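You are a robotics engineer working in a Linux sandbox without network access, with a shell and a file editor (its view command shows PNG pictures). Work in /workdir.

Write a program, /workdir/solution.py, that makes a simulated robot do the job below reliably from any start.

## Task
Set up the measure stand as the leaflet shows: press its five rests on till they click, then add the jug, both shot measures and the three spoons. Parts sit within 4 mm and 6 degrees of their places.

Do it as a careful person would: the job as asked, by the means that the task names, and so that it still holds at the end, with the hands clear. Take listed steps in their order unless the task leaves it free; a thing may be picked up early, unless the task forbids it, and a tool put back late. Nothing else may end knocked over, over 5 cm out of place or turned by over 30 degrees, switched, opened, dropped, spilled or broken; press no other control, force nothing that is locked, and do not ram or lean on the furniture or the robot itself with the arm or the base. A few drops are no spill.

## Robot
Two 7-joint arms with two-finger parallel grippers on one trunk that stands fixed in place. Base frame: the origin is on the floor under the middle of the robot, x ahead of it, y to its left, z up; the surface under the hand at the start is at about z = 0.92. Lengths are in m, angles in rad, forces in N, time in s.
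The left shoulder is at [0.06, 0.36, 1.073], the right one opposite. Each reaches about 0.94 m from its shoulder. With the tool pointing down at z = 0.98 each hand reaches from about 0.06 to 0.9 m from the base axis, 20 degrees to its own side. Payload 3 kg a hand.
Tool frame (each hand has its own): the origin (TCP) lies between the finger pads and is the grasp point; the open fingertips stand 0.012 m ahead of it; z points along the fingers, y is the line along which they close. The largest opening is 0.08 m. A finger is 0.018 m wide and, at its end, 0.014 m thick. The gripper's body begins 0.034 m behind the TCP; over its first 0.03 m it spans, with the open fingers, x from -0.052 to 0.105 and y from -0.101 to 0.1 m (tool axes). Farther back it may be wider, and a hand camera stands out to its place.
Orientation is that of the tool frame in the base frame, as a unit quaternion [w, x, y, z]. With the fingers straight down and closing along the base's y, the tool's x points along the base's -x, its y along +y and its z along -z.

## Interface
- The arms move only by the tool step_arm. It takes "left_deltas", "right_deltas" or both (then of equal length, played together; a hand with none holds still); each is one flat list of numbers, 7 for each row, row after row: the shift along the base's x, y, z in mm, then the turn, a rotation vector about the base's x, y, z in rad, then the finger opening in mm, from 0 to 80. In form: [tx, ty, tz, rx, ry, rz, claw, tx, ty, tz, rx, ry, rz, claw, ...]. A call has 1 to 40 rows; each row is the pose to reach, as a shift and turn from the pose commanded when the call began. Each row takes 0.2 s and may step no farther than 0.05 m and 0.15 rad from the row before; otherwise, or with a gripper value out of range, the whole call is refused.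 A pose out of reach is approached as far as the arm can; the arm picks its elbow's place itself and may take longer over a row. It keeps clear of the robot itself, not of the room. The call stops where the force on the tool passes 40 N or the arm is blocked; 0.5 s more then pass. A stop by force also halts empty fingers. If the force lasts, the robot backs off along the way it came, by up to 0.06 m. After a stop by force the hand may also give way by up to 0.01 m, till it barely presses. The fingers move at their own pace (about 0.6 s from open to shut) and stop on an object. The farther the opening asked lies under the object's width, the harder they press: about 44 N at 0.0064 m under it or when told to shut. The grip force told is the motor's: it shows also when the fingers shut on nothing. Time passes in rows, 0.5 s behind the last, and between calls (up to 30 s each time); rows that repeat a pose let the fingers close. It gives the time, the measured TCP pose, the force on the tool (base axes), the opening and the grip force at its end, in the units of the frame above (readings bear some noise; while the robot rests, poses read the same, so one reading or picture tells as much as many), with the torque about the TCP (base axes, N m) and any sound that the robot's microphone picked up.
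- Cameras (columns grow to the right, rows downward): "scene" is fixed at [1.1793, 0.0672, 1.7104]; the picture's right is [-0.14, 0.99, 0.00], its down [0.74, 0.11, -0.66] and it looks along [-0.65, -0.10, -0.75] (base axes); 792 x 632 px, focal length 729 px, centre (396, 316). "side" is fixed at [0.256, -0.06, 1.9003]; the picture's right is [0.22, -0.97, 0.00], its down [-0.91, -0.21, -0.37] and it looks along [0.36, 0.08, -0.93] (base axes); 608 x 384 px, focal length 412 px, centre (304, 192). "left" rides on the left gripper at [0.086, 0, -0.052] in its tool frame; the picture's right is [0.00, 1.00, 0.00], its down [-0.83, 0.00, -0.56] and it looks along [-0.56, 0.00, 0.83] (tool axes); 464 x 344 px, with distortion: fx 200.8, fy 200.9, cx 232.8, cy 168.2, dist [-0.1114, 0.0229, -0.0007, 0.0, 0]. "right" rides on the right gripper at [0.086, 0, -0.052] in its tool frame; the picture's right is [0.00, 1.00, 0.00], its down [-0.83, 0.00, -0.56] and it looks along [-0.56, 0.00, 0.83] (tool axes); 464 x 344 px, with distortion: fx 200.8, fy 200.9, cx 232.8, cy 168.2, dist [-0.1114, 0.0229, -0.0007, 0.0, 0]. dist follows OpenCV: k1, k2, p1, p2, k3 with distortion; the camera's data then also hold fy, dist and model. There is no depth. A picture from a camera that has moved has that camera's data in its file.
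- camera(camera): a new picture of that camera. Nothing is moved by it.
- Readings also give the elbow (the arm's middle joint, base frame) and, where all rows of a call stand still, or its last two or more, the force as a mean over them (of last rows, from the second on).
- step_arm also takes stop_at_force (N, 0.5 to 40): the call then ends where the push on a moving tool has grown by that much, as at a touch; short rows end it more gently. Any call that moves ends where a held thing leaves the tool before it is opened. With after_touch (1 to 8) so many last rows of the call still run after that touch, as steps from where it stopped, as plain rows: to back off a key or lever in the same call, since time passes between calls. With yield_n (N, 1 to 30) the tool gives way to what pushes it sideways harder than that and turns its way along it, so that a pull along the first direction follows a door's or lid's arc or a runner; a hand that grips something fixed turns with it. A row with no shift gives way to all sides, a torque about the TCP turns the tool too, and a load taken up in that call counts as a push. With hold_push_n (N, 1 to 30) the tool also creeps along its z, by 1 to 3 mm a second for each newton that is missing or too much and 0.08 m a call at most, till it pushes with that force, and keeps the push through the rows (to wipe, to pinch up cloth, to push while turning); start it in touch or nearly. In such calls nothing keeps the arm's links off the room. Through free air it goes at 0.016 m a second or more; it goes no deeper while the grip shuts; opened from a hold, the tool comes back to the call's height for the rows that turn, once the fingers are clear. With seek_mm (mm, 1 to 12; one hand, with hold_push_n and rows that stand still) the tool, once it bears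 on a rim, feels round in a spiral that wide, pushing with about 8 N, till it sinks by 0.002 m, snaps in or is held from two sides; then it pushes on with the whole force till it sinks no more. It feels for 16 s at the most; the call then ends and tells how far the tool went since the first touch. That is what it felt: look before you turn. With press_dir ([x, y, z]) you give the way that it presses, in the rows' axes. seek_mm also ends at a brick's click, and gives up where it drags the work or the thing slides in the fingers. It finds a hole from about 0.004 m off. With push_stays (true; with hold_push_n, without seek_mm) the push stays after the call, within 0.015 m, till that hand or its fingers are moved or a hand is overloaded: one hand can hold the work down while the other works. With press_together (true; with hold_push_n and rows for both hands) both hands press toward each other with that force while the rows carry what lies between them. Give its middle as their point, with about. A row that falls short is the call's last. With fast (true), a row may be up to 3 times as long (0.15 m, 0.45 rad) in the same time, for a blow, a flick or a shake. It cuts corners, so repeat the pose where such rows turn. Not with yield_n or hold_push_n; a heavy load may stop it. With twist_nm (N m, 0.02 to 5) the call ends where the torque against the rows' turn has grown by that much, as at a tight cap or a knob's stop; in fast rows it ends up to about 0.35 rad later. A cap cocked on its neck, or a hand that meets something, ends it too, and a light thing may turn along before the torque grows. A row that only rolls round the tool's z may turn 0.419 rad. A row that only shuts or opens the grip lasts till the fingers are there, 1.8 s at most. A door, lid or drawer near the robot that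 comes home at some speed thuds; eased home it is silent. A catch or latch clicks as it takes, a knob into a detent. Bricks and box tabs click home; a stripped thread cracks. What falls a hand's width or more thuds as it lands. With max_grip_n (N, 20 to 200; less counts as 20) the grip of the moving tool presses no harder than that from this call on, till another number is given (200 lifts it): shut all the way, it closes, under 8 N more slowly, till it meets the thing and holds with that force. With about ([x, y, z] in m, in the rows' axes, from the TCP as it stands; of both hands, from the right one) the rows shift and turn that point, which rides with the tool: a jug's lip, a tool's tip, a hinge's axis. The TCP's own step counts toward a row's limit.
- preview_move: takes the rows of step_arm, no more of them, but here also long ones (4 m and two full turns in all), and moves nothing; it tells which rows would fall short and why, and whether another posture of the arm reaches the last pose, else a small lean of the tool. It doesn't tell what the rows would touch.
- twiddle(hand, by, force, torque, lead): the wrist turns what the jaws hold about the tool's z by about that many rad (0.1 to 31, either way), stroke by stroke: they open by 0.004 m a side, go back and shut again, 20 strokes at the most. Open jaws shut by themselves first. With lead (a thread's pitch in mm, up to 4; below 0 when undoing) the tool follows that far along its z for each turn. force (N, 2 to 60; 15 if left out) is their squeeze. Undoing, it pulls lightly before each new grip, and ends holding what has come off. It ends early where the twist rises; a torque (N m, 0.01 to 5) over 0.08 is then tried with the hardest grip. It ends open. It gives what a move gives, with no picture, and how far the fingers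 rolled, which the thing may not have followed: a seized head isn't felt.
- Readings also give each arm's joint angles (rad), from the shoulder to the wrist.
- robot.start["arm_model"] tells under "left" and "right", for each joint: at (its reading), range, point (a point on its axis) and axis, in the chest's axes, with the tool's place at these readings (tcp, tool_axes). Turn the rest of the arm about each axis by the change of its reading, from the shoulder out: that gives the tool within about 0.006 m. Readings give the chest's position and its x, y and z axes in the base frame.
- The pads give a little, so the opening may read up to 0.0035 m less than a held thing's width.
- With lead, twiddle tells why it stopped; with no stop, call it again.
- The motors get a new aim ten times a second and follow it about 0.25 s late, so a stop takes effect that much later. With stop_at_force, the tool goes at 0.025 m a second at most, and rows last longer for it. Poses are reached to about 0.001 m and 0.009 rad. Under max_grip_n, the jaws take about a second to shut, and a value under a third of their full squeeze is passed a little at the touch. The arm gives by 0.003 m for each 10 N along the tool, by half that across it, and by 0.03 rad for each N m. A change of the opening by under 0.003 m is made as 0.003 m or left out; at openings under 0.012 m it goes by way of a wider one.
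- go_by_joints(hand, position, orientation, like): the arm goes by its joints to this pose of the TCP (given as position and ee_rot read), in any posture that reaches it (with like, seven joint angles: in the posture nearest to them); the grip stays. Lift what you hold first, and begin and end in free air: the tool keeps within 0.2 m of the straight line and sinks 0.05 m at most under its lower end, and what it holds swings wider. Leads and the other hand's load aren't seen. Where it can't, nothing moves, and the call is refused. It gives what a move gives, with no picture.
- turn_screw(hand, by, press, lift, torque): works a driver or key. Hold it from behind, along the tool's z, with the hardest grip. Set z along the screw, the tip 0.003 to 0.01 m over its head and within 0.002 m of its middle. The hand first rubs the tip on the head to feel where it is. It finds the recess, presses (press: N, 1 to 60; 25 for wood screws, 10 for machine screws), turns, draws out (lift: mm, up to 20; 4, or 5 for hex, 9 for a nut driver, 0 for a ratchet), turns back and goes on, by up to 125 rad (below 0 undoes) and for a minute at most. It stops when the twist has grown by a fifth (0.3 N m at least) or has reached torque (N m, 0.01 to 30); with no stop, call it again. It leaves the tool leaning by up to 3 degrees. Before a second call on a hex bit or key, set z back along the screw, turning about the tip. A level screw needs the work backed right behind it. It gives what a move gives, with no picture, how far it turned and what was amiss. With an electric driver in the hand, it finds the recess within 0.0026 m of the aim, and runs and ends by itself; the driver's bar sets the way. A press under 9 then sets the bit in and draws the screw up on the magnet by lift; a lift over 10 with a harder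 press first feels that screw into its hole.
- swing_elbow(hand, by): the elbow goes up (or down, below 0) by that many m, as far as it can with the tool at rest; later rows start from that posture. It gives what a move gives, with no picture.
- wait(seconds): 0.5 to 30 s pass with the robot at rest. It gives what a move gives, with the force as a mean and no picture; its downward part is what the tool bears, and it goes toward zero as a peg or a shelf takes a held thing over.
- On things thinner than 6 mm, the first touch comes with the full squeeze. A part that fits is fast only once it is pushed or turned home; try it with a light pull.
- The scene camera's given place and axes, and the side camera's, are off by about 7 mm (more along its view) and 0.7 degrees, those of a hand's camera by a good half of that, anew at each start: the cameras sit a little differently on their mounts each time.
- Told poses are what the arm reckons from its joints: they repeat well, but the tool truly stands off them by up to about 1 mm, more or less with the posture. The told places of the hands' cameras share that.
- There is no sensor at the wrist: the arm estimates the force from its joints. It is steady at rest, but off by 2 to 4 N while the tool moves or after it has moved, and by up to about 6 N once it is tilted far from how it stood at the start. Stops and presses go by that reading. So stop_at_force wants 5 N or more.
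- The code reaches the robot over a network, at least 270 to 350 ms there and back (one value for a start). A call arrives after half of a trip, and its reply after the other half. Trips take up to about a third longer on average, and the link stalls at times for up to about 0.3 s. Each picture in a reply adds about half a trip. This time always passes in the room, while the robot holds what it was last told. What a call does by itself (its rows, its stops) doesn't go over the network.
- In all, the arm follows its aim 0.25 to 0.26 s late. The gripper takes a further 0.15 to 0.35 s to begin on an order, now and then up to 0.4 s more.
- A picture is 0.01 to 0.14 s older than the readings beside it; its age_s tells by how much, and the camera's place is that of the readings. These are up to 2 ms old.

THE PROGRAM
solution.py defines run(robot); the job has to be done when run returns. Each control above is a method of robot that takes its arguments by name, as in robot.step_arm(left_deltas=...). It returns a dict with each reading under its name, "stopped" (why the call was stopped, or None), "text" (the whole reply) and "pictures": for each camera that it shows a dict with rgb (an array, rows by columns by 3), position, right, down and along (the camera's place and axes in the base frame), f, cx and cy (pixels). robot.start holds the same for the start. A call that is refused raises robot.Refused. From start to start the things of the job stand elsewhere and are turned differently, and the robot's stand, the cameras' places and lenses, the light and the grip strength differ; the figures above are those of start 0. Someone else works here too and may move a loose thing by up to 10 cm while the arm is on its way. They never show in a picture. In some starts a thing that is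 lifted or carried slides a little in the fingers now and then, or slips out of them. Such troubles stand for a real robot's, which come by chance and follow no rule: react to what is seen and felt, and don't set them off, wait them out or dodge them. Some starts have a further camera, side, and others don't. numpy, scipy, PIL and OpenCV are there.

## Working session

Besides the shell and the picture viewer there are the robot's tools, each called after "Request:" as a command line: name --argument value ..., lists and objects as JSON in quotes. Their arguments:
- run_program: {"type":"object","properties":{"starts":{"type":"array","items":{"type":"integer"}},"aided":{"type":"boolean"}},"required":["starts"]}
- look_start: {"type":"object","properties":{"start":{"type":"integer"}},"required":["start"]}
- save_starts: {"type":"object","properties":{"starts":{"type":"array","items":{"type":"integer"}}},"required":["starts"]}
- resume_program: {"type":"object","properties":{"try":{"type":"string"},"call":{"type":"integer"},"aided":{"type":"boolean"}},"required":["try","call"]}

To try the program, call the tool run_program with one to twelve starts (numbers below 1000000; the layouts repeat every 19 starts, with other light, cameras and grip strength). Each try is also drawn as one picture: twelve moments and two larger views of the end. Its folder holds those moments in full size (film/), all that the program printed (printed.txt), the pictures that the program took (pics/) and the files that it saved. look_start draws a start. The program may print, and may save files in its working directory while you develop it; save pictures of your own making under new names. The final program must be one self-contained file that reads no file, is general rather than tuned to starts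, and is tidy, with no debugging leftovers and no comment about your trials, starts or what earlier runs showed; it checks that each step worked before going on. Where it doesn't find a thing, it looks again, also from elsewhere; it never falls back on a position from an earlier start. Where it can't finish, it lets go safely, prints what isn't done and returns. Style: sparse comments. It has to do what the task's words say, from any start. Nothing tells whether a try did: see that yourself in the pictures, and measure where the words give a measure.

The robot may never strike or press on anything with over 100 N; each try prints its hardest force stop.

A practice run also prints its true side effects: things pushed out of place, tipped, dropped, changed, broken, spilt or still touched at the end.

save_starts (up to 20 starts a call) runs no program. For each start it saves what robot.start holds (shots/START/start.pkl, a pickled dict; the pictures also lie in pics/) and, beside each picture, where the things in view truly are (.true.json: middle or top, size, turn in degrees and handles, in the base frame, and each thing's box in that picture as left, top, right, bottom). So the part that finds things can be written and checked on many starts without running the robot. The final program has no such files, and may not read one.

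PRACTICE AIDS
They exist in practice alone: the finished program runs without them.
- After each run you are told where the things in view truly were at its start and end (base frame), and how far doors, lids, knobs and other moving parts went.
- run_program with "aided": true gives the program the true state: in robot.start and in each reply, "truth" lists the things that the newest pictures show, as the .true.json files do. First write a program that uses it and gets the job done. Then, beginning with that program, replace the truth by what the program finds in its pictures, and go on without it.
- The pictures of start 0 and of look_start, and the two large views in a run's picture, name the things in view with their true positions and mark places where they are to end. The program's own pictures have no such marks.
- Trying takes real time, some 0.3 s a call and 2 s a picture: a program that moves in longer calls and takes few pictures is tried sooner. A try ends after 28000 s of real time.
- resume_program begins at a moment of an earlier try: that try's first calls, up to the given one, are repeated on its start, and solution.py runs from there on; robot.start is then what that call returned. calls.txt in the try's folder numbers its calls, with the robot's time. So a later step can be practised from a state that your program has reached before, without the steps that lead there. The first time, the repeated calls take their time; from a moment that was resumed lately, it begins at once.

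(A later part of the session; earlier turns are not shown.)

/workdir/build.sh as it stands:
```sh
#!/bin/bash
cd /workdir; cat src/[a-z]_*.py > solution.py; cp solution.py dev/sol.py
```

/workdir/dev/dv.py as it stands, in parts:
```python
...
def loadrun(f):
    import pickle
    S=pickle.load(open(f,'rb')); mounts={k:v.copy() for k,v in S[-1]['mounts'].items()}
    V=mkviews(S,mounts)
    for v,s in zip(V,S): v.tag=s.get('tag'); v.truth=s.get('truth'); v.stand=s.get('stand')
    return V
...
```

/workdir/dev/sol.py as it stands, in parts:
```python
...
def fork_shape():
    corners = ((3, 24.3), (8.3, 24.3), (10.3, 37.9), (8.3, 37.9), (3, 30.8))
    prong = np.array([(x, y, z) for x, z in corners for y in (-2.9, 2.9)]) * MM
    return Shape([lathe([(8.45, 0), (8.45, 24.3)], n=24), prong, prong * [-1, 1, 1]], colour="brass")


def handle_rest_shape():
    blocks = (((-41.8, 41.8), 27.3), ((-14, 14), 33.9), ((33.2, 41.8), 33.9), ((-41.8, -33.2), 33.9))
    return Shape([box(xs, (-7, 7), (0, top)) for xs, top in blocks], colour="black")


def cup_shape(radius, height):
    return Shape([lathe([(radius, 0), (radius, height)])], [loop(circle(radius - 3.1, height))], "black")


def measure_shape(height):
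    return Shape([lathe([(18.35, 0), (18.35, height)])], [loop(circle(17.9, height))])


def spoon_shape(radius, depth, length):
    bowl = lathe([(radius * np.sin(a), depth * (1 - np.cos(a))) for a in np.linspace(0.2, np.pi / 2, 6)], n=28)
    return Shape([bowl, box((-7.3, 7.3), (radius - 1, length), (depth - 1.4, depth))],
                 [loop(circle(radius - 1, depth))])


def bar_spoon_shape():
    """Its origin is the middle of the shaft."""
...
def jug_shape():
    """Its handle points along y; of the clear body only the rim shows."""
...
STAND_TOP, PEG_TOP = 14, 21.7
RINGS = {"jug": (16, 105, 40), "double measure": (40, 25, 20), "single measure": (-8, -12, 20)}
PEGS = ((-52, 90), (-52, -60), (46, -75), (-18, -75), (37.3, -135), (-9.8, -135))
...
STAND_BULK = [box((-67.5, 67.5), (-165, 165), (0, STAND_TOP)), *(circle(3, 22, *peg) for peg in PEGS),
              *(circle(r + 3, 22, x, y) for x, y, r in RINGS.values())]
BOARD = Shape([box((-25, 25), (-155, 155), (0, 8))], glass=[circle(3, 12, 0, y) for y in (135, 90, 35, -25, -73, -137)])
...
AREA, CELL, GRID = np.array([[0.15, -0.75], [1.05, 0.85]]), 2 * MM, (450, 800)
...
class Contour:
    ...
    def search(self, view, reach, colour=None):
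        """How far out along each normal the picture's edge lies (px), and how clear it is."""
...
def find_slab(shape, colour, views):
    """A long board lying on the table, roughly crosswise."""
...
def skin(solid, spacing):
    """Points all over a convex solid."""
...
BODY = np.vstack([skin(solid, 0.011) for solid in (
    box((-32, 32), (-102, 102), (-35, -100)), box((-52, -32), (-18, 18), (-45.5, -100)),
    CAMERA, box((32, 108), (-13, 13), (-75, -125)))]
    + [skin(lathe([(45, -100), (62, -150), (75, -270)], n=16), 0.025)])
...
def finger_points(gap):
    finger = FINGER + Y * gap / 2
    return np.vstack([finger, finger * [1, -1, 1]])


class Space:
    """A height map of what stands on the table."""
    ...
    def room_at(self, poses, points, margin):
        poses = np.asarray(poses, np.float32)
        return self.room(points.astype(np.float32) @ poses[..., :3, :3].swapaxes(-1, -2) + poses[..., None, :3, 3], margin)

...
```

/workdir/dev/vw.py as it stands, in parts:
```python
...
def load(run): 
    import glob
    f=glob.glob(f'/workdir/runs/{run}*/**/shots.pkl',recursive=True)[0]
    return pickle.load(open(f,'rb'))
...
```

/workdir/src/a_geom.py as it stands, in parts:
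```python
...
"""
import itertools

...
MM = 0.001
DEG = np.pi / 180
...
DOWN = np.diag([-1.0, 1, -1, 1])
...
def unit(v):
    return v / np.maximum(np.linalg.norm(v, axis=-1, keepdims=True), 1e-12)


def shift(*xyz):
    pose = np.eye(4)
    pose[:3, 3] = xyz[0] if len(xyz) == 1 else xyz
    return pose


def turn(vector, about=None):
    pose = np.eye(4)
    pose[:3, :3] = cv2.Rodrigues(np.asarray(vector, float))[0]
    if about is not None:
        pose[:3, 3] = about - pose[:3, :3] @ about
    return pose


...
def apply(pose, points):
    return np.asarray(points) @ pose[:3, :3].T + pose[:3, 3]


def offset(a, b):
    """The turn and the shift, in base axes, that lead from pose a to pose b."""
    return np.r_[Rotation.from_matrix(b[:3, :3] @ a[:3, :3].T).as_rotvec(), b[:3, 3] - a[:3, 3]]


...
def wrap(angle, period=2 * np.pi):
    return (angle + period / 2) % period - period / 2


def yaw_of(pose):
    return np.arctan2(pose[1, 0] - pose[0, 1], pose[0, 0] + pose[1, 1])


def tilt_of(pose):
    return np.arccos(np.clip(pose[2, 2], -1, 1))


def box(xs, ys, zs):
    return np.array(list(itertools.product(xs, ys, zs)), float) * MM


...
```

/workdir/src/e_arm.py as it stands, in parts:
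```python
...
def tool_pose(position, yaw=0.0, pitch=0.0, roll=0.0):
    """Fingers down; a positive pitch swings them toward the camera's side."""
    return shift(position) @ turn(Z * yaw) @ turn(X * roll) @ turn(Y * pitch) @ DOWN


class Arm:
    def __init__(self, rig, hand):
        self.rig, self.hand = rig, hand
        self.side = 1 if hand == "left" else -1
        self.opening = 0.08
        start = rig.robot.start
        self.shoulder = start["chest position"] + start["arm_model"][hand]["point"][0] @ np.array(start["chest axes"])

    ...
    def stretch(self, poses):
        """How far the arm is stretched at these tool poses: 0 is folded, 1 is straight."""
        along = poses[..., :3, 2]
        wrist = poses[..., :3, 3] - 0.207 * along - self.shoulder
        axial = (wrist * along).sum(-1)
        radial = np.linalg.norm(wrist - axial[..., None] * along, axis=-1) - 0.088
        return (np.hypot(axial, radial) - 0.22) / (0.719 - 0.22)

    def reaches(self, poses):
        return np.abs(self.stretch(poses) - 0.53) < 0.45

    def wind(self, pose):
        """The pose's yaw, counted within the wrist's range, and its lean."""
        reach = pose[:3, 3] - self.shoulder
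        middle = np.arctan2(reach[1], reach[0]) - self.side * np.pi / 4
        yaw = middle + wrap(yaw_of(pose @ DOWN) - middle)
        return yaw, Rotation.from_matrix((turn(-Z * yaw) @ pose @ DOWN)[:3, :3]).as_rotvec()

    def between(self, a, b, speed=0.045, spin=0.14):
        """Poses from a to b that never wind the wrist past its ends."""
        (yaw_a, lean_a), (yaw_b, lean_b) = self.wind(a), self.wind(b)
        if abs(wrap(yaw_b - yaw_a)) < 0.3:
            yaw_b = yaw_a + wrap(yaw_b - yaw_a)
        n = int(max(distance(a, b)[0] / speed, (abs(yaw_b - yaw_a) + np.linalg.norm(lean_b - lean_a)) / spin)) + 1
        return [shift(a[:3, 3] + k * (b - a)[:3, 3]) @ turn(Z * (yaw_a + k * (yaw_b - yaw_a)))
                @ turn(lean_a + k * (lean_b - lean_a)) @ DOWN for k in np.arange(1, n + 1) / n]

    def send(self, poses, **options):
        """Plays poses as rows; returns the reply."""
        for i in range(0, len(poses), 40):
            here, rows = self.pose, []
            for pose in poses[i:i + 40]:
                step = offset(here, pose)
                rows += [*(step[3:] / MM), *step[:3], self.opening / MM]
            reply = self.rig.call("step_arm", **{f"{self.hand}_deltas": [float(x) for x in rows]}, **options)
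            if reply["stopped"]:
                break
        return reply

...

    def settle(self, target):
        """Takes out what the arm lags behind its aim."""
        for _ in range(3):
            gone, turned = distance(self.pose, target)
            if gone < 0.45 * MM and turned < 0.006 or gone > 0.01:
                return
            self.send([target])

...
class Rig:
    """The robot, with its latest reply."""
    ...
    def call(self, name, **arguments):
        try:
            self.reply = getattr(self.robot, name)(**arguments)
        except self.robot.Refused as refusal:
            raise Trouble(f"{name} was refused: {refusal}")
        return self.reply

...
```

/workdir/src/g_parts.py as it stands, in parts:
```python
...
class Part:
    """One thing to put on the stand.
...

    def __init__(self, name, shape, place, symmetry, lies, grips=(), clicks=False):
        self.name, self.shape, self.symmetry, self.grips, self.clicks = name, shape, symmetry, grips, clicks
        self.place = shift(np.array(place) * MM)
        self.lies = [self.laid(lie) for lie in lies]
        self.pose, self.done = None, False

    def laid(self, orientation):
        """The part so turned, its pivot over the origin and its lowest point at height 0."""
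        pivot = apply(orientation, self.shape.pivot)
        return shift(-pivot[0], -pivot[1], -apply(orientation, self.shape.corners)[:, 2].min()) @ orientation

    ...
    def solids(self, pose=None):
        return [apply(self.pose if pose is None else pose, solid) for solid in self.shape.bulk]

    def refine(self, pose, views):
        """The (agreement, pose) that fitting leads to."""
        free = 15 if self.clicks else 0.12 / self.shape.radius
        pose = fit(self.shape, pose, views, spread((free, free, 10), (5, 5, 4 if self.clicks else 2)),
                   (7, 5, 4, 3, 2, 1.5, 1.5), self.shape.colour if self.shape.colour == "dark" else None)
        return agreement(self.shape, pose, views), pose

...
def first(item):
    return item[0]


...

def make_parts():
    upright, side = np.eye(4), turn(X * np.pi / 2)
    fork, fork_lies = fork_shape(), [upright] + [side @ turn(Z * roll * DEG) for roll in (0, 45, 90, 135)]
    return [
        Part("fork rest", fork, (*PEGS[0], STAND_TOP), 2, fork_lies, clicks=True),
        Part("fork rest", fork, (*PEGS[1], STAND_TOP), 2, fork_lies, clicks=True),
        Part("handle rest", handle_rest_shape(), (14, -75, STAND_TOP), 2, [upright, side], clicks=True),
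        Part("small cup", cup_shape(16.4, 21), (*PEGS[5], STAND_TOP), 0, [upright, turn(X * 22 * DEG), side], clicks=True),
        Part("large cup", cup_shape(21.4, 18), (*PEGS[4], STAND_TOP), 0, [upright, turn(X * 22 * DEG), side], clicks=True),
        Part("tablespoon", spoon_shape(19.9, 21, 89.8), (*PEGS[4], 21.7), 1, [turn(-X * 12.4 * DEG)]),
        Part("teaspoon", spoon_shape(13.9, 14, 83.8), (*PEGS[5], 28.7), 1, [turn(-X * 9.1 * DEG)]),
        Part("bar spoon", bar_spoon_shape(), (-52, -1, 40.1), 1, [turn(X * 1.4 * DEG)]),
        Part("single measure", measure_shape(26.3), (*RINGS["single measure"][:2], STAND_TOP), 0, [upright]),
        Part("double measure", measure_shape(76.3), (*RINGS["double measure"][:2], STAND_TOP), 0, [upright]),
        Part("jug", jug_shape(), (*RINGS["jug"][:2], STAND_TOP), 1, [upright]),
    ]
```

```bash
cd /workdir && export OMP_NUM_THREADS=1 && python3 - <<'E'
p='src/g_parts.py'; s=open(p).read()
a=s.index('def make_parts')
s=s[:a]+'''class Grips:
    """A family of tool poses in a part's frame, with their costs (sizes in mm and degrees).

    Each seat is a point, the way in and the line of closing; the pads' deepest corner goes past
    the point by the bite. Only exact grips hold a part well enough to put it in its place.
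    """

    def __init__(self, seats, width, opening, bites, pitches, rolls=(0,), cost=0.0, exact=True):
        self.width, self.opening, self.exact = width * MM, opening * MM, exact
        frames = []
        for point, way_in, closing in seats:
            frames.append(shift(np.array(point) * MM))
            frames[-1][:3, :3] = np.c_[np.cross(closing, way_in), closing, way_in]
        holds, costs = [], []
        for (rank, bite), pitch, roll, flip in itertools.product(enumerate(bites), pitches, rolls, (0, np.pi)):
            tip = 12 * np.cos(pitch * DEG) + 9 * abs(np.sin(pitch * DEG))
            holds.append(turn(X * roll * DEG) @ shift(Z * (bite - tip) * MM) @ turn(Y * pitch * DEG) @ turn(Z * flip))
            costs.append(cost + 0.8 * rank + abs(roll) / 10 + abs(pitch) / 60)
        self.poses = (np.array(frames)[:, None] @ np.array(holds)).reshape(-1, 4, 4)
        self.costs = np.tile(costs, len(frames))


def both_ways(*angles):
    return sorted({sign * angle for angle in angles for sign in (1, -1)}, key=abs)


def round_grips(up, diameter, height, bites):
    """Grips from the top of a round part; up is the vertical in the part's frame."""
    lines = [turn(Z * (np.arctan2(up[1], up[0]) + a * DEG))[:3, 1] for a in range(0, 180, 15)]
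    seats = [((0, 0, height), -Z, line) for line in lines]
    return [Grips(seats, diameter, diameter + spare, bites, both_ways(0, 12, 24), cost=cost)
            for spare, cost in ((13, 0), (7, 1))]


def lying_grips(up, diameter, heights):
    """Grips across a round part that lies on its side."""
    across = turn(Z * np.arctan2(up[1], up[0]))[:3, :3]
    seats = [((0, 0, height), -across[:, 0], across[:, 1]) for height in heights]
    return [Grips(seats, diameter, diameter + spare, (6.3, 5, 3.7), both_ways(0, 10, 20, 26, 31, 36), cost=cost, exact=False)
            for spare, cost in ((12, 0), (6, 1))]


def fork_grips(up):
    return [Grips([((0, 0, 37.9), -Z, Y)], 5.8, 18, (11,), both_ways(0, 10, 20))] + lying_grips(up, 16.9, (15, 22))


def cup_grips(diameter, height, bites):
    return lambda up: round_grips(up, diameter, height, bites) + lying_grips(up, diameter, (height / 2, max(height - 8, 22)))


def handle_rest_grips(up):
    side = Y * np.sign(up[1] + 1e-9)
    flat = [(7 * side + (x, 0, 17), -side, Z) for x in (0, 9, -9)]
    boss = [(away * side + (0, 0, 33.9), -Z, -np.cross(side, Z)) for away in (9.7, 11.5)]
    return [Grips([((0, 0, 33.9), -Z, Y)], 14, 26, (24, 18), both_ways(0, 10, 20)),
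            Grips(flat, 33.9, 46, (12, 8, 5), both_ways(0, 12, 24), exact=False),
            Grips(flat, 33.9, 40, (12, 8, 5), both_ways(0, 12, 24), cost=1, exact=False),
            Grips(boss, 28, 33, (5.2,), (62, 67, 72), exact=False)]


def spoon_grips(radius, depth):
    seats = [((0, radius + along, depth - 0.7), -Z, X) for along in (12.5, 17, 22)]
    return lambda up: [Grips(seats, 14.6, 24, (8, 6.3, 4.6), both_ways(0, 6, 12), both_ways(0, 7, 14))]


def bar_spoon_grips(up):
    return [Grips([((0, along, 0), -Z, X)], 3.6, 18, (7, 5), both_ways(0, 8), both_ways(0, 12), abs(along) / 20)
            for along in (5, -20, 30)]


def jug_grips(up):
    """Pinches of the wall, clear of the handle and the spout."""
    wall = [turn(Z * a * DEG) @ shift(49.3, 0, 108) @ turn(Y * 6.5 * DEG) for a in (-30, 0, 30, 55, 125, 150, 180, 210)]
    return [Grips([(w[:3, 3], -w[:3, 2], w[:3, 0]) for w in wall], 2.5, 20, (24,), both_ways(0, 12))]


def make_parts():
    """The parts in the leaflet's order."""
    upright, leaning, side = np.eye(4), turn(X * 22 * DEG), turn(X * np.pi / 2)
    forks = [Part("fork rest", fork_shape(), (*peg, STAND_TOP), 2, fork_grips, clicks=True,
                  lies=[upright] + [side @ turn(Z * roll * DEG) for roll in (0, 45, 90, 135)]) for peg in PEGS[:2]]
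    return forks + [
        Part("handle rest", handle_rest_shape(), (14, -75, STAND_TOP), 2, handle_rest_grips, [upright, side], True),
        Part("small cup", cup_shape(16.4, 21), (*PEGS[5], STAND_TOP), 0, cup_grips(32.8, 21, (16, 12, 9)),
             [upright, leaning, side], True),
        Part("large cup", cup_shape(21.4, 18), (*PEGS[4], STAND_TOP), 0, cup_grips(42.8, 18, (13.5, 10.5, 8)),
             [upright, leaning, side], True),
        Part("tablespoon", spoon_shape(19.9, 21, 89.8), (*PEGS[4], 21.7), 1, spoon_grips(19.9, 21),
             [turn(-X * 12.4 * DEG)]),
        Part("teaspoon", spoon_shape(13.9, 14, 83.8), (*PEGS[5], 28.7), 1, spoon_grips(13.9, 14),
             [turn(-X * 9.1 * DEG)]),
        Part("bar spoon", bar_spoon_shape(), (-52, -1, 40.1), 1, bar_spoon_grips, [turn(X * 1.4 * DEG)]),
        Part("single measure", measure_shape(26.3), (*RINGS["single measure"][:2], STAND_TOP), 0,
             cup_grips(36.7, 26.3, (15, 12)), [upright]),
        Part("double measure", measure_shape(76.3), (*RINGS["double measure"][:2], STAND_TOP), 0,
             cup_grips(36.7, 76.3, (26, 18)), [upright]),
        Part("jug", jug_shape(), (*RINGS["jug"][:2], STAND_TOP), 1, jug_grips, [upright]),
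    ]


'''
s=s.replace("def __init__(self, name, shape, place, symmetry, lies, grips=(), clicks=False):","def __init__(self, name, shape, place, symmetry, grips, lies, clicks=False):")
s=s.replace('''        self.pose, self.done = None, False
''','''        self.skin = np.vstack([skin(solid, 0.005) for solid in shape.bulk])
        self.pose, self.done = None, False
''')
s=s.replace('''    def refine(self''','''    def likenesses(self):
        return [turn(Z * yaw) for yaw in np.linspace(0, 2 * np.pi, self.symmetry or 24, endpoint=False)]

    def upright(self, pose):
        return pose[2, 2] > 0.75

    def refine(self''')
open(p,'w').write(s)

p='src/e_arm.py'; s=open(p).read()
a=s.index('    def wind(self'); b=s.index('    def between(')
s=s[:a]+'''    def twist(self, poses):
        """How far the wrist is wound from the middle of its range."""
        reach = poses[..., :3, 3] - self.shoulder
        return wrap(yaw_of(poses @ DOWN) - np.arctan2(reach[..., 1], reach[..., 0]) + self.side * np.pi / 4)

    def wind(self, pose):
        """The pose's yaw, counted within the wrist's range, and its lean."""
        reach = pose[:3, 3] - self.shoulder
        yaw = np.arctan2(reach[1], reach[0]) - self.side * np.pi / 4 + self.twist(pose)
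        return yaw, Rotation.from_matrix((turn(-Z * yaw) @ pose @ DOWN)[:3, :3]).as_rotvec()

'''+s[b:]
a=s.index('    def send(self'); b=s.index('    def settle(')
s=s[:a]+'''    def path(self, waypoints, speed=0.045, spin=0.14):
        path = [self.pose]
        for waypoint in waypoints:
            path += self.between(path[-1], waypoint, speed, spin)
        return path[1:]

    def rows(self, poses):
        here, rows, last = self.pose, [], np.zeros(3)
        for pose in poses:
            step = offset(here, pose)
            last = min((step[:3] + k * 2 * np.pi * unit(step[:3]) for k in (0, 1, -1)),
                       key=lambda vector: np.linalg.norm(vector - last))
            rows += [*(step[3:] / MM), *last, self.opening / MM]
        return {f"{self.hand}_deltas": [float(x) for x in rows]}

    def send(self, poses, **options):
        for i in range(0, len(poses), 20):
            reply = self.rig.call("step_arm", **self.rows(poses[i:i + 20]), **options)
            if reply["stopped"]:
                break
        return reply

    def move(self, *waypoints, speed=0.045, **options):
        return self.send(self.path(waypoints, speed), **options)

    def can_follow(self, waypoints):
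        try:
            reply = self.rig.robot.preview_move(**self.rows(self.path(waypoints, 0.2, 0.6)))
        except self.rig.robot.Refused:
            return False
        return "would fall short" not in reply["text"]

'''+s[b:]
s=s.replace("        self.opening = 0.08\n","        self.opening = 0.08\n        self.parking = tool_pose([0.35, 0.55 * self.side, 1.22])\n")
open(p,'w').write(s)

p='src/a_geom.py'; s=open(p).read()
s=s.replace("np.arctan2(pose[1, 0] - pose[0, 1], pose[0, 0] + pose[1, 1])","np.arctan2(pose[..., 1, 0] - pose[..., 0, 1], pose[..., 0, 0] + pose[..., 1, 1])")
s=s.replace("np.clip(pose[2, 2], -1, 1)","np.clip(pose[..., 2, 2], -1, 1)")
s=s.replace('''def box(xs''','''def swing(a, b):
    """The least turn that takes direction a to direction b."""
    axis = np.cross(a, b)
    return turn(unit(axis) * np.arctan2(np.linalg.norm(axis), a @ b))


def box(xs''')
open(p,'w').write(s)
E
cat > src/h_plan.py <<'E'
# ---------------------------------------------------------------- planning

Transfer = collections.namedtuple("Transfer", "cost part arm grips hold goal final")
Shove = collections.namedtuple("Shove", "cost part arm start push")


class Planner:
    """Finds ways to bring a part nearer to its place, among the things in a space."""

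    def __init__(self, space, stand, arms):
        self.space, self.stand, self.arms = space, stand, arms

    def hindrance(self, arm, poses, grips, steepest):
        """What speaks against each of these tool poses; infinite where it cannot be taken."""
        lean, twist = tilt_of(poses @ DOWN), np.abs(arm.twist(poses))
        cost = 2 * lean + twist / 4 + 4 * np.maximum(twist - 2.2, 0) + 12 * np.maximum(arm.stretch(poses) - 0.88, 0)
        cost[~arm.reaches(poses) | (lean > steepest * DEG) | (twist > 2.7)] = np.inf
        fingers = np.vstack([finger_points(grips.width), finger_points(grips.opening)])
        for points, steps in ((fingers, ((2, 1.6, 1), (1, 1.4, 2), (0, 1.2, np.inf))),
                              (BODY, ((4, 5, 1), (2, 3, np.inf)))):
            doubtful = np.flatnonzero(np.isfinite(cost))
            for margin, room, penalty in steps:
                if len(doubtful):
                    doubtful = doubtful[self.space.room_at(poses[doubtful], points, margin) < room * MM]
                    cost[doubtful] += penalty
        return cost

    def picks(self, part, pose, exact=False):
        """The ways to take hold of a part, as (cost, arm, grips, hold), best first."""
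        found = []
        for grips in part.grips(pose[2, :3]):
            if exact and not grips.exact:
                continue
            for arm, penalty in self.arms:
                costs = self.hindrance(arm, pose @ grips.poses, grips, 45) + grips.costs + penalty
                found += [(costs[i], arm, grips, grips.poses[i]) for i in np.argsort(costs)[:60] if costs[i] < np.inf]
        return sorted(found, key=first)

    def best_goals(self, part, picks, goals_for, steepest, final):
        found = []
        for cost, arm, grips, hold in picks:
            if len(found) > 5 and cost > sorted(plan.cost for plan in found)[5]:
                break
            goals, extra = goals_for(arm, hold)
            costs = cost + extra + self.hindrance(arm, goals @ hold, grips, steepest)
            found += [Transfer(costs[i], part, arm, grips, hold, goals[i], final)
                      for i in np.argsort(costs)[:1 if final else 4] if costs[i] < np.inf]
        return sorted(found, key=first)

    def finals(self, part, pose):
        """Transfers straight to the part's place."""
        goals = self.stand @ part.place @ np.array(part.likenesses())

        def goals_for(arm, hold):
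            return goals, np.abs(yaw_of(goals @ hold @ DOWN)) / 2

        return self.best_goals(part, self.picks(part, pose, True), goals_for, 22 if part.clicks else 35, True)

    def free_spots(self, part, pose):
        """Roomy spots on the table near the part, which both hands reach if possible."""
        free = cv2.distanceTransform((self.space.heights == 0).astype(np.uint8), cv2.DIST_L2, 5) * CELL
        spots = apply(self.stand, [(x, y, 0) for x in np.arange(-0.36, -0.1, 0.02) for y in np.arange(-0.3, 0.45, 0.02)])
        room = free[tuple(((spots[:, :2] - AREA[0]) / CELL).astype(int).T)] - min(part.shape.radius, 0.1)
        cost = np.linalg.norm(spots - part.middle(pose), axis=1) * 6 + np.maximum(0.09 - room, 0) * 60
        for arm, _ in self.arms:
            reach = np.linalg.norm((spots - arm.shoulder)[:, :2], axis=1)
            cost += np.maximum(reach - 0.68, 0) * 20 + np.maximum(0.4 - reach, 0) * 30
        cost[room < 0.02] = np.inf
        chosen = []
        for i in np.argsort(cost):
            if cost[i] < np.inf and len(chosen) < 3 and all(np.linalg.norm(spots[i] - s) > 0.07 for s in chosen):
                chosen.append(spots[i])
        return chosen

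    def to_table(self, part, pose, up):
        """Transfers to a free spot, after which the part's direction up is vertical."""
        spots = self.free_spots(part, pose)
        if not spots:
            return []
        level = swing(pose[:3, :3] @ up, Z) @ shift(-pose[:3, 3]) @ pose
        quarter_turn = up @ pose[2, :3] < 0.7
        yaws = wrap(np.arange(24) * np.pi / 12)
        places = np.array([shift(spot) @ turn(Z * yaw) for spot in spots for yaw in yaws])
        extra = np.concatenate([rank + np.abs(yaws) / 3 for rank in range(len(spots))])

        def goals_for(arm, hold):
            along = (level @ hold)[:3, 2]
            rest = turn(unit(np.cross(along, -Z)) * 4 * DEG * quarter_turn) @ level
            return places @ part.laid(rest, part.shape.middle), extra

        return self.best_goals(part, self.picks(part, pose), goals_for, 74, False)

    def stand_ups(self, part, pose):
        return self.to_table(part, pose, part.lies[0][2, :3])

    def moves(self, part, pose):
        """Transfers to a free spot that leave the part lying as it does."""
        if part.upright(pose):
            return self.stand_ups(part, pose)
        return self.to_table(part, pose, unit(pose[2, :3] * (Y if part.name == "handle rest" else X + Y)))

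    def shoves(self, part, pose):
        """Pushes with the shut fingers that bring the part clear of what it lies against."""
        found, points = [], apply(pose, part.skin)
        fingers, middle = finger_points(0), part.middle(pose)
        for angle in yaw_of(pose) + np.arange(16) * np.pi / 8:
            way = turn(Z * angle)[:3, 0]
            if min(self.space.room(points + way * d, 0) for d in (0.006, 0.014, 0.024)) < -0.003:
                continue
            behind = middle + way * (((points - middle) @ way).min() - 0.013)
            after = self.picks(part, shift(way * 0.02) @ pose)
            for (arm, penalty), yaw in itertools.product(self.arms, (angle, angle + np.pi)):
                path = np.array([tool_pose(behind + way * d, yaw) for d in (0, 0.008, 0.016, 0.024)])
                room = min(self.space.room_at(path, fingers, 1).min() - 0.002, self.space.room_at(path, BODY, 3).min() - 0.004)
                start = shift(-Z * room) @ path[0]
                overlap = points[:, 2].max() - (start[2, 3] - 0.012)
                if after and overlap > 0.004 and arm.reaches(start) and abs(arm.twist(start)) < 2.5:
                    cost = after[0][0] + penalty + abs(arm.twist(start)) / 4 - 100 * min(overlap, 0.01)
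                    found.append(Shove(cost, part, arm, start, way * 0.024))
        return sorted(found, key=first)

    def plans(self, part):
        """All ways on, the most direct first."""
        pose = part.pose
        if part.upright(pose):
            yield from self.finals(part, pose)[:6]
        else:
            yield from (plan for plan in self.stand_ups(part, pose)[:8] if self.finals(part, plan.goal))
        onward = self.finals if part.upright(pose) else self.stand_ups
        yield from (plan for plan in self.moves(part, pose)[:16] if onward(part, plan.goal))
        yield from self.shoves(part, pose)[:3]


E
python3 - <<'E'
p='/workdir/src/g_parts.py'; s=open(p).read()
s=s.replace("self.lies = [self.laid(lie) for lie in lies]","self.lies = [self.laid(lie, shape.pivot) for lie in lies]")
s=s.replace('''    def laid(self, orientation):
        """The part so turned, its pivot over the origin and its lowest point at height 0."""
        pivot = apply(orientation, self.shape.pivot)
        return shift(-pivot[0], -pivot[1],''','''    def laid(self, orientation, point):
        """The part so turned, with this point over the origin and its lowest point at height 0."""
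        point = apply(orientation, point)
        return shift(-point[0], -point[1],''')
open(p,'w').write(s)
E
sed -i 's/^import itertools/import collections\nimport itertools/' src/a_geom.py; ./build.sh
cat > dev/t_plan.py <<'E'
import sys; sys.path.insert(0,'/workdir/dev'); sys.path.insert(0,'/workdir')
from t_find import *
import pickle,types
class FakeRobot: start=pickle.load(open('/workdir/shots/0/start.pkl','rb'))
R=pickle.load(open('/workdir/dev/close.pkl','rb'))
def desc(pl):
    if isinstance(pl,Shove): return 'SHOVE%s(%.1f)'%(pl.arm.hand[0],pl.cost)
    a=pl.part.pose@pl.hold; b=pl.goal@pl.hold
    return '%s%s(%.1f l%d>%d)'%('F' if pl.final else 'U' if pl.part.upright(pl.goal) and not pl.part.upright(pl.part.pose) else 'M',pl.arm.hand[0],pl.cost,tilt_of(a@DOWN)/DEG,tilt_of(b@DOWN)/DEG)
def one(f):
    n=int(re.search(r'start(\d+)',f)[1])
    if sys.argv[1:] and str(n) not in sys.argv[1:]: return
    A=loadrun(f); S=A[0].stand; B=find_slab(BOARD,'beech',[v for v in A if v.tag=='survey'])
    rig=Rig(FakeRobot); parts=make_parts(); t=time.time(); out=''
    for g,i,name,p,a in sorted(R,key=lambda r:-r[3][1,3]):
        if g==f: [q for q in parts if q.name==name and q.pose is None][0].pose=p
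    for part in parts:
        if part.pose is None: continue
        out+=' | '+part.name[:2]+' '
        for k in range(5):
            sp=Space(S,[apply(S,s) for s in STAND_BULK]+[apply(B,s) for s in BOARD.bulk]+[s for q in parts if q is not part and q.pose is not None for s in q.solids()])
            pl=next(Planner(sp,S,[(a,0) for a in rig.arms.values()]).plans(part),None)
            if pl is None: out+='NONE!!!'; part.pose=S@part.place; break
            out+=desc(pl)
            if isinstance(pl,Shove): part.pose=shift(pl.push*0.85)@part.pose
            else:
                part.pose=pl.goal
                if pl.final: break
    print(n,out,'%.0fs'%(time.time()-t),flush=True)
if __name__=='__main__':
    from multiprocessing import Pool
    Pool(2).map(one,sorted(glob.glob('/workdir/runs/00[89]*/shots.pkl')),1)
E
python3 dev/t_close.py > /tmp/o; python3 dev/t_plan.py
```

```text
23  | fo Mr(0.2 l0>0)Ul(3.7 l31>55)Fl(0.8 l4>0) | fo SHOVEr(0.9)Mr(0.2 l0>0)Ur(3.8 l31>55)Fr(0.6 l4>0) | ha Ul(4.6 l28>57)Fr(0.7 l4>0) | sm Fr(0.3 l1>0) | la Fr(0.5 l0>0) | ta SHOVEr(1.3)SHOVEl(1.3)NONE!!! | te Fr(1.5 l3>6) | ba Fr(1.2 l1>0) | si Fl(1.7 l11>11) | do Fr(1.7 l11>11) | ju Fl(1.3 l6>6) 10s
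33  | fo Mr(2.5 l21>20)Ur(3.9 l31>55)Fl(0.5 l4>0) | fo Ml(5.1 l35>36)Ur(3.7 l30>55)Fl(0.8 l4>0) | ha Ul(3.6 l13>57)Fl(0.8 l3>0) | sm Fr(1.5 l25>0) | la Fr(1.2 l18>0) | ta SHOVEl(-0.7)SHOVEl(-0.6)SHOVEl(-0.6)NONE!!! | te Fl(1.8 l3>11) | ba Fr(2.1 l1>0) | si NONE!!! | do Fl(0.4 l0>0) | ju Fl(1.4 l6>6) 11s
19  | fo Fr(0.6 l0>0) | fo Fr(0.5 l0>0) | ha Ur(6.4 l23>63)Fr(0.5 l3>0) | sm Fr(0.3 l1>0) | la Fr(0.3 l1>0) | ta Fr(8.6 l19>14) | te Fr(1.4 l3>5) | ba Fr(1.9 l7>8) | si Fl(3.2 l23>24) | do Fr(0.8 l0>0) | ju Fl(1.6 l6>6) 1s
20  | fo Ml(4.7 l26>25)Ul(4.8 l30>55)Fr(1.5 l4>0) | fo Mr(0.9 l0>0)Ul(4.5 l31>55)Fr(0.7 l3>0) | ha NONE!!! | sm Fr(0.4 l1>0) | la Fr(0.5 l1>0) | ta SHOVEr(-0.6)SHOVEl(-0.6)SHOVEr(-0.6)SHOVEl(-0.6)SHOVEr(-0.6) | te Fr(1.4 l3>6) | ba Fr(5.4 l1>0) | si Fl(0.5 l0>0) | do Fl(0.4 l0>0) | ju Fl(1.5 l7>6) 13s
21  | fo Ml(2.0 l20>19)Ur(3.8 l30>54)Fl(0.8 l3>0) | fo Fr(0.7 l0>0) | ha Ur(4.1 l27>57)Fr(1.0 l3>0) | sm Fr(1.5 l27>0) | la Fr(0.7 l1>0) | ta SHOVEl(-0.6)SHOVEl(-0.6)SHOVEl(-0.6)SHOVEl(-0.6)SHOVEl(-0.6) | te Fl(4.3 l21>11) | ba Fr(2.2 l1>0) | si Fl(1.1 l0>0) | do Fl(1.7 l12>11) | ju Fl(1.2 l6>6) 11s
25  | fo Fl(0.6 l0>0) | fo Ml(2.7 l27>25)Ul(4.0 l30>55)Fr(0.6 l4>0) | ha Fr(1.1 l0>0) | sm Fr(0.4 l0>0) | la Fr(1.0 l0>0) | ta SHOVEl(-0.5)NONE!!! | te Fl(3.7 l7>13) | ba Fl(2.6 l6>8) | si Fl(0.5 l0>0) | do Fl(1.2 l0>0) | ju Fl(1.4 l6>6) 4s
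24  | fo Fl(1.7 l0>0) | fo NONE!!! | ha Ul(4.1 l4>63)Fr(0.5 l4>0) | sm Fr(0.4 l1>0) | la Fr(0.5 l0>0) | ta SHOVEl(-0.5)SHOVEl(-0.5)SHOVEl(-0.5)SHOVEl(-0.5)SHOVEl(-0.5) | te Fl(1.6 l3>6) | ba Fr(2.8 l6>7) | si NONE!!! | do Fl(0.3 l0>0) | ju Fl(1.3 l6>6) 12s
27  | fo Fl(1.6 l10>10) | fo Ur(4.4 l31>54)Fr(0.8 l3>0) | ha Ul(4.5 l19>63)Fr(1.5 l3>0) | sm Fr(0.3 l0>0) | la Fr(1.0 l0>0) | ta SHOVEl(-0.6)SHOVEl(-0.6)SHOVEl(-0.6)SHOVEl(-0.6)SHOVEl(-0.5) | te Fl(3.3 l10>0) | ba Fl(1.8 l6>7) | si Fl(0.5 l1>0) | do Fl(1.2 l0>0) | ju Fl(1.1 l6>6) 9s
30  | fo SHOVEr(0.9)Ml(1.1 l0>0)Ur(3.7 l31>54)Fr(0.7 l3>0) | fo NONE!!! | ha Fr(0.5 l0>0) | sm Fr(0.4 l1>0) | la Fr(0.5 l1>0) | ta SHOVEl(-0.4)SHOVEl(-0.5)NONE!!! | te Fr(4.5 l7>13) | ba Fr(1.2 l1>0) | si Fl(2.5 l11>11) | do Fr(1.2 l0>0) | ju Fl(1.4 l6>6) 7s
34  | fo Fr(0.7 l0>0) | fo Fr(0.6 l0>0) | ha Mr(3.5 l24>12)Ul(4.6 l18>68)Fr(0.5 l4>0) | sm Fr(0.3 l1>0) | la Fr(0.5 l1>0) | ta Fr(7.4 l19>14) | te Fr(1.5 l3>6) | ba Fr(2.8 l6>7) | si Fl(2.8 l0>0) | do Fr(0.4 l0>0) | ju Fl(1.6 l6>6) 1s
31  | fo Fl(0.7 l0>0) | fo NONE!!! | ha Fr(0.5 l0>0) | sm Fr(0.4 l1>0) | la Fr(1.3 l0>0) | ta SHOVEl(-0.6)SHOVEl(0.3)SHOVEr(1.5)SHOVEr(2.7)NONE!!! | te Fr(1.8 l2>11) | ba Fr(1.8 l6>8) | si Fl(0.7 l0>0) | do Fr(0.7 l0>0) | ju Fl(1.5 l6>6) 12s
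36  | fo NONE!!! | fo Mr(3.9 l19>19)Ur(4.5 l31>55)Fr(0.7 l4>0) | ha Ur(4.5 l22>63)Fr(0.7 l4>0) | sm Fr(0.3 l0>0) | la Fr(0.5 l1>0) | ta SHOVEl(-0.7)SHOVEl(-0.6)SHOVEl(-0.7)SHOVEr(-0.6)SHOVEr(-0.6) | te Fr(1.4 l4>6) | ba Fl(1.9 l1>0) | si Fl(0.7 l0>0) | do Fr(0.4 l0>0) | ju Fl(1.6 l6>6) 11s
```

```bash
cd /workdir && ls -la . src dev && cat build.sh
```

```text
.:
total 100
drwxr-xr-x  9 agent agent  4096 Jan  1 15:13 .
drwxr-xr-x 22 root  root   4096 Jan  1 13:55 ..
-rwxr-xr-x  1 agent agent    85 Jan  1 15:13 build.sh
drwxr-xr-x  2 agent agent  4096 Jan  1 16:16 dev
drwxr-xr-x  2 agent agent  4096 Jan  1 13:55 pics
drwxr-xr-x 19 agent agent  4096 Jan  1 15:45 runs
drwxr-xr-x 27 agent agent  4096 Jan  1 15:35 shots
-rw-r--r--  1 agent agent 50360 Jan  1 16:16 solution.py
drwxr-xr-x  2 agent agent  4096 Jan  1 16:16 src
drwxr-xr-x  3 agent agent  4096 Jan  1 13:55 start0
-rw-r--r--  1 agent agent   347 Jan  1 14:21 truth.py
drwxr-xr-x  2 agent agent  4096 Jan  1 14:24 v

dev:
total 140
drwxr-xr-x 2 agent agent  4096 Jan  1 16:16 .
drwxr-xr-x 9 agent agent  4096 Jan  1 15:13 ..
-rw-r--r-- 1 agent agent 26983 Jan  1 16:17 close.pkl
-rw-r--r-- 1 agent agent  1197 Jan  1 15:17 dbg.py
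-rw-r--r-- 1 agent agent  4201 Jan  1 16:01 dv.py
-rwxr-xr-x 1 agent agent    70 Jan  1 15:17 exp.sh
-rw-r--r-- 1 agent agent   801 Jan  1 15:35 lay.py
-rw-r--r-- 1 agent agent   457 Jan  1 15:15 m003.pkl
-rw-r--r-- 1 agent agent   457 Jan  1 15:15 m004.pkl
-rw-r--r-- 1 agent agent 50360 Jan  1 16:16 sol.py
-rw-r--r-- 1 agent agent  1138 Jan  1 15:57 t_cal.py
-rw-r--r-- 1 agent agent  1335 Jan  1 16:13 t_close.py
-rw-r--r-- 1 agent agent  1511 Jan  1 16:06 t_find.py
-rw-r--r-- 1 agent agent  1824 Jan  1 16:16 t_plan.py
-rw-r--r-- 1 agent agent  1821 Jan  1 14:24 vw.py
-rw-r--r-- 1 agent agent  1932 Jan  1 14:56 xbase.py

src:
total 72
drwxr-xr-x 2 agent agent  4096 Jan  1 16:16 .
drwxr-xr-x 9 agent agent  4096 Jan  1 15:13 ..
-rw-r--r-- 1 agent agent  2500 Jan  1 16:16 a_geom.py
-rw-r--r-- 1 agent agent  6579 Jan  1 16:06 b_shapes.py
-rw-r--r-- 1 agent agent  9646 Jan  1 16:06 c_vision.py
-rw-r--r-- 1 agent agent  5314 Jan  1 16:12 d_find.py
-rw-r--r-- 1 agent agent  5159 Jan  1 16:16 e_arm.py
-rw-r--r-- 1 agent agent  4004 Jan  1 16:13 f_space.py
-rw-r--r-- 1 agent agent 10029 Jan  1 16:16 g_parts.py
-rw-r--r-- 1 agent agent  7129 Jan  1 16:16 h_plan.py
#!/bin/bash
cd /workdir; cat src/[a-z]_*.py > solution.py; cp solution.py dev/sol.py
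```

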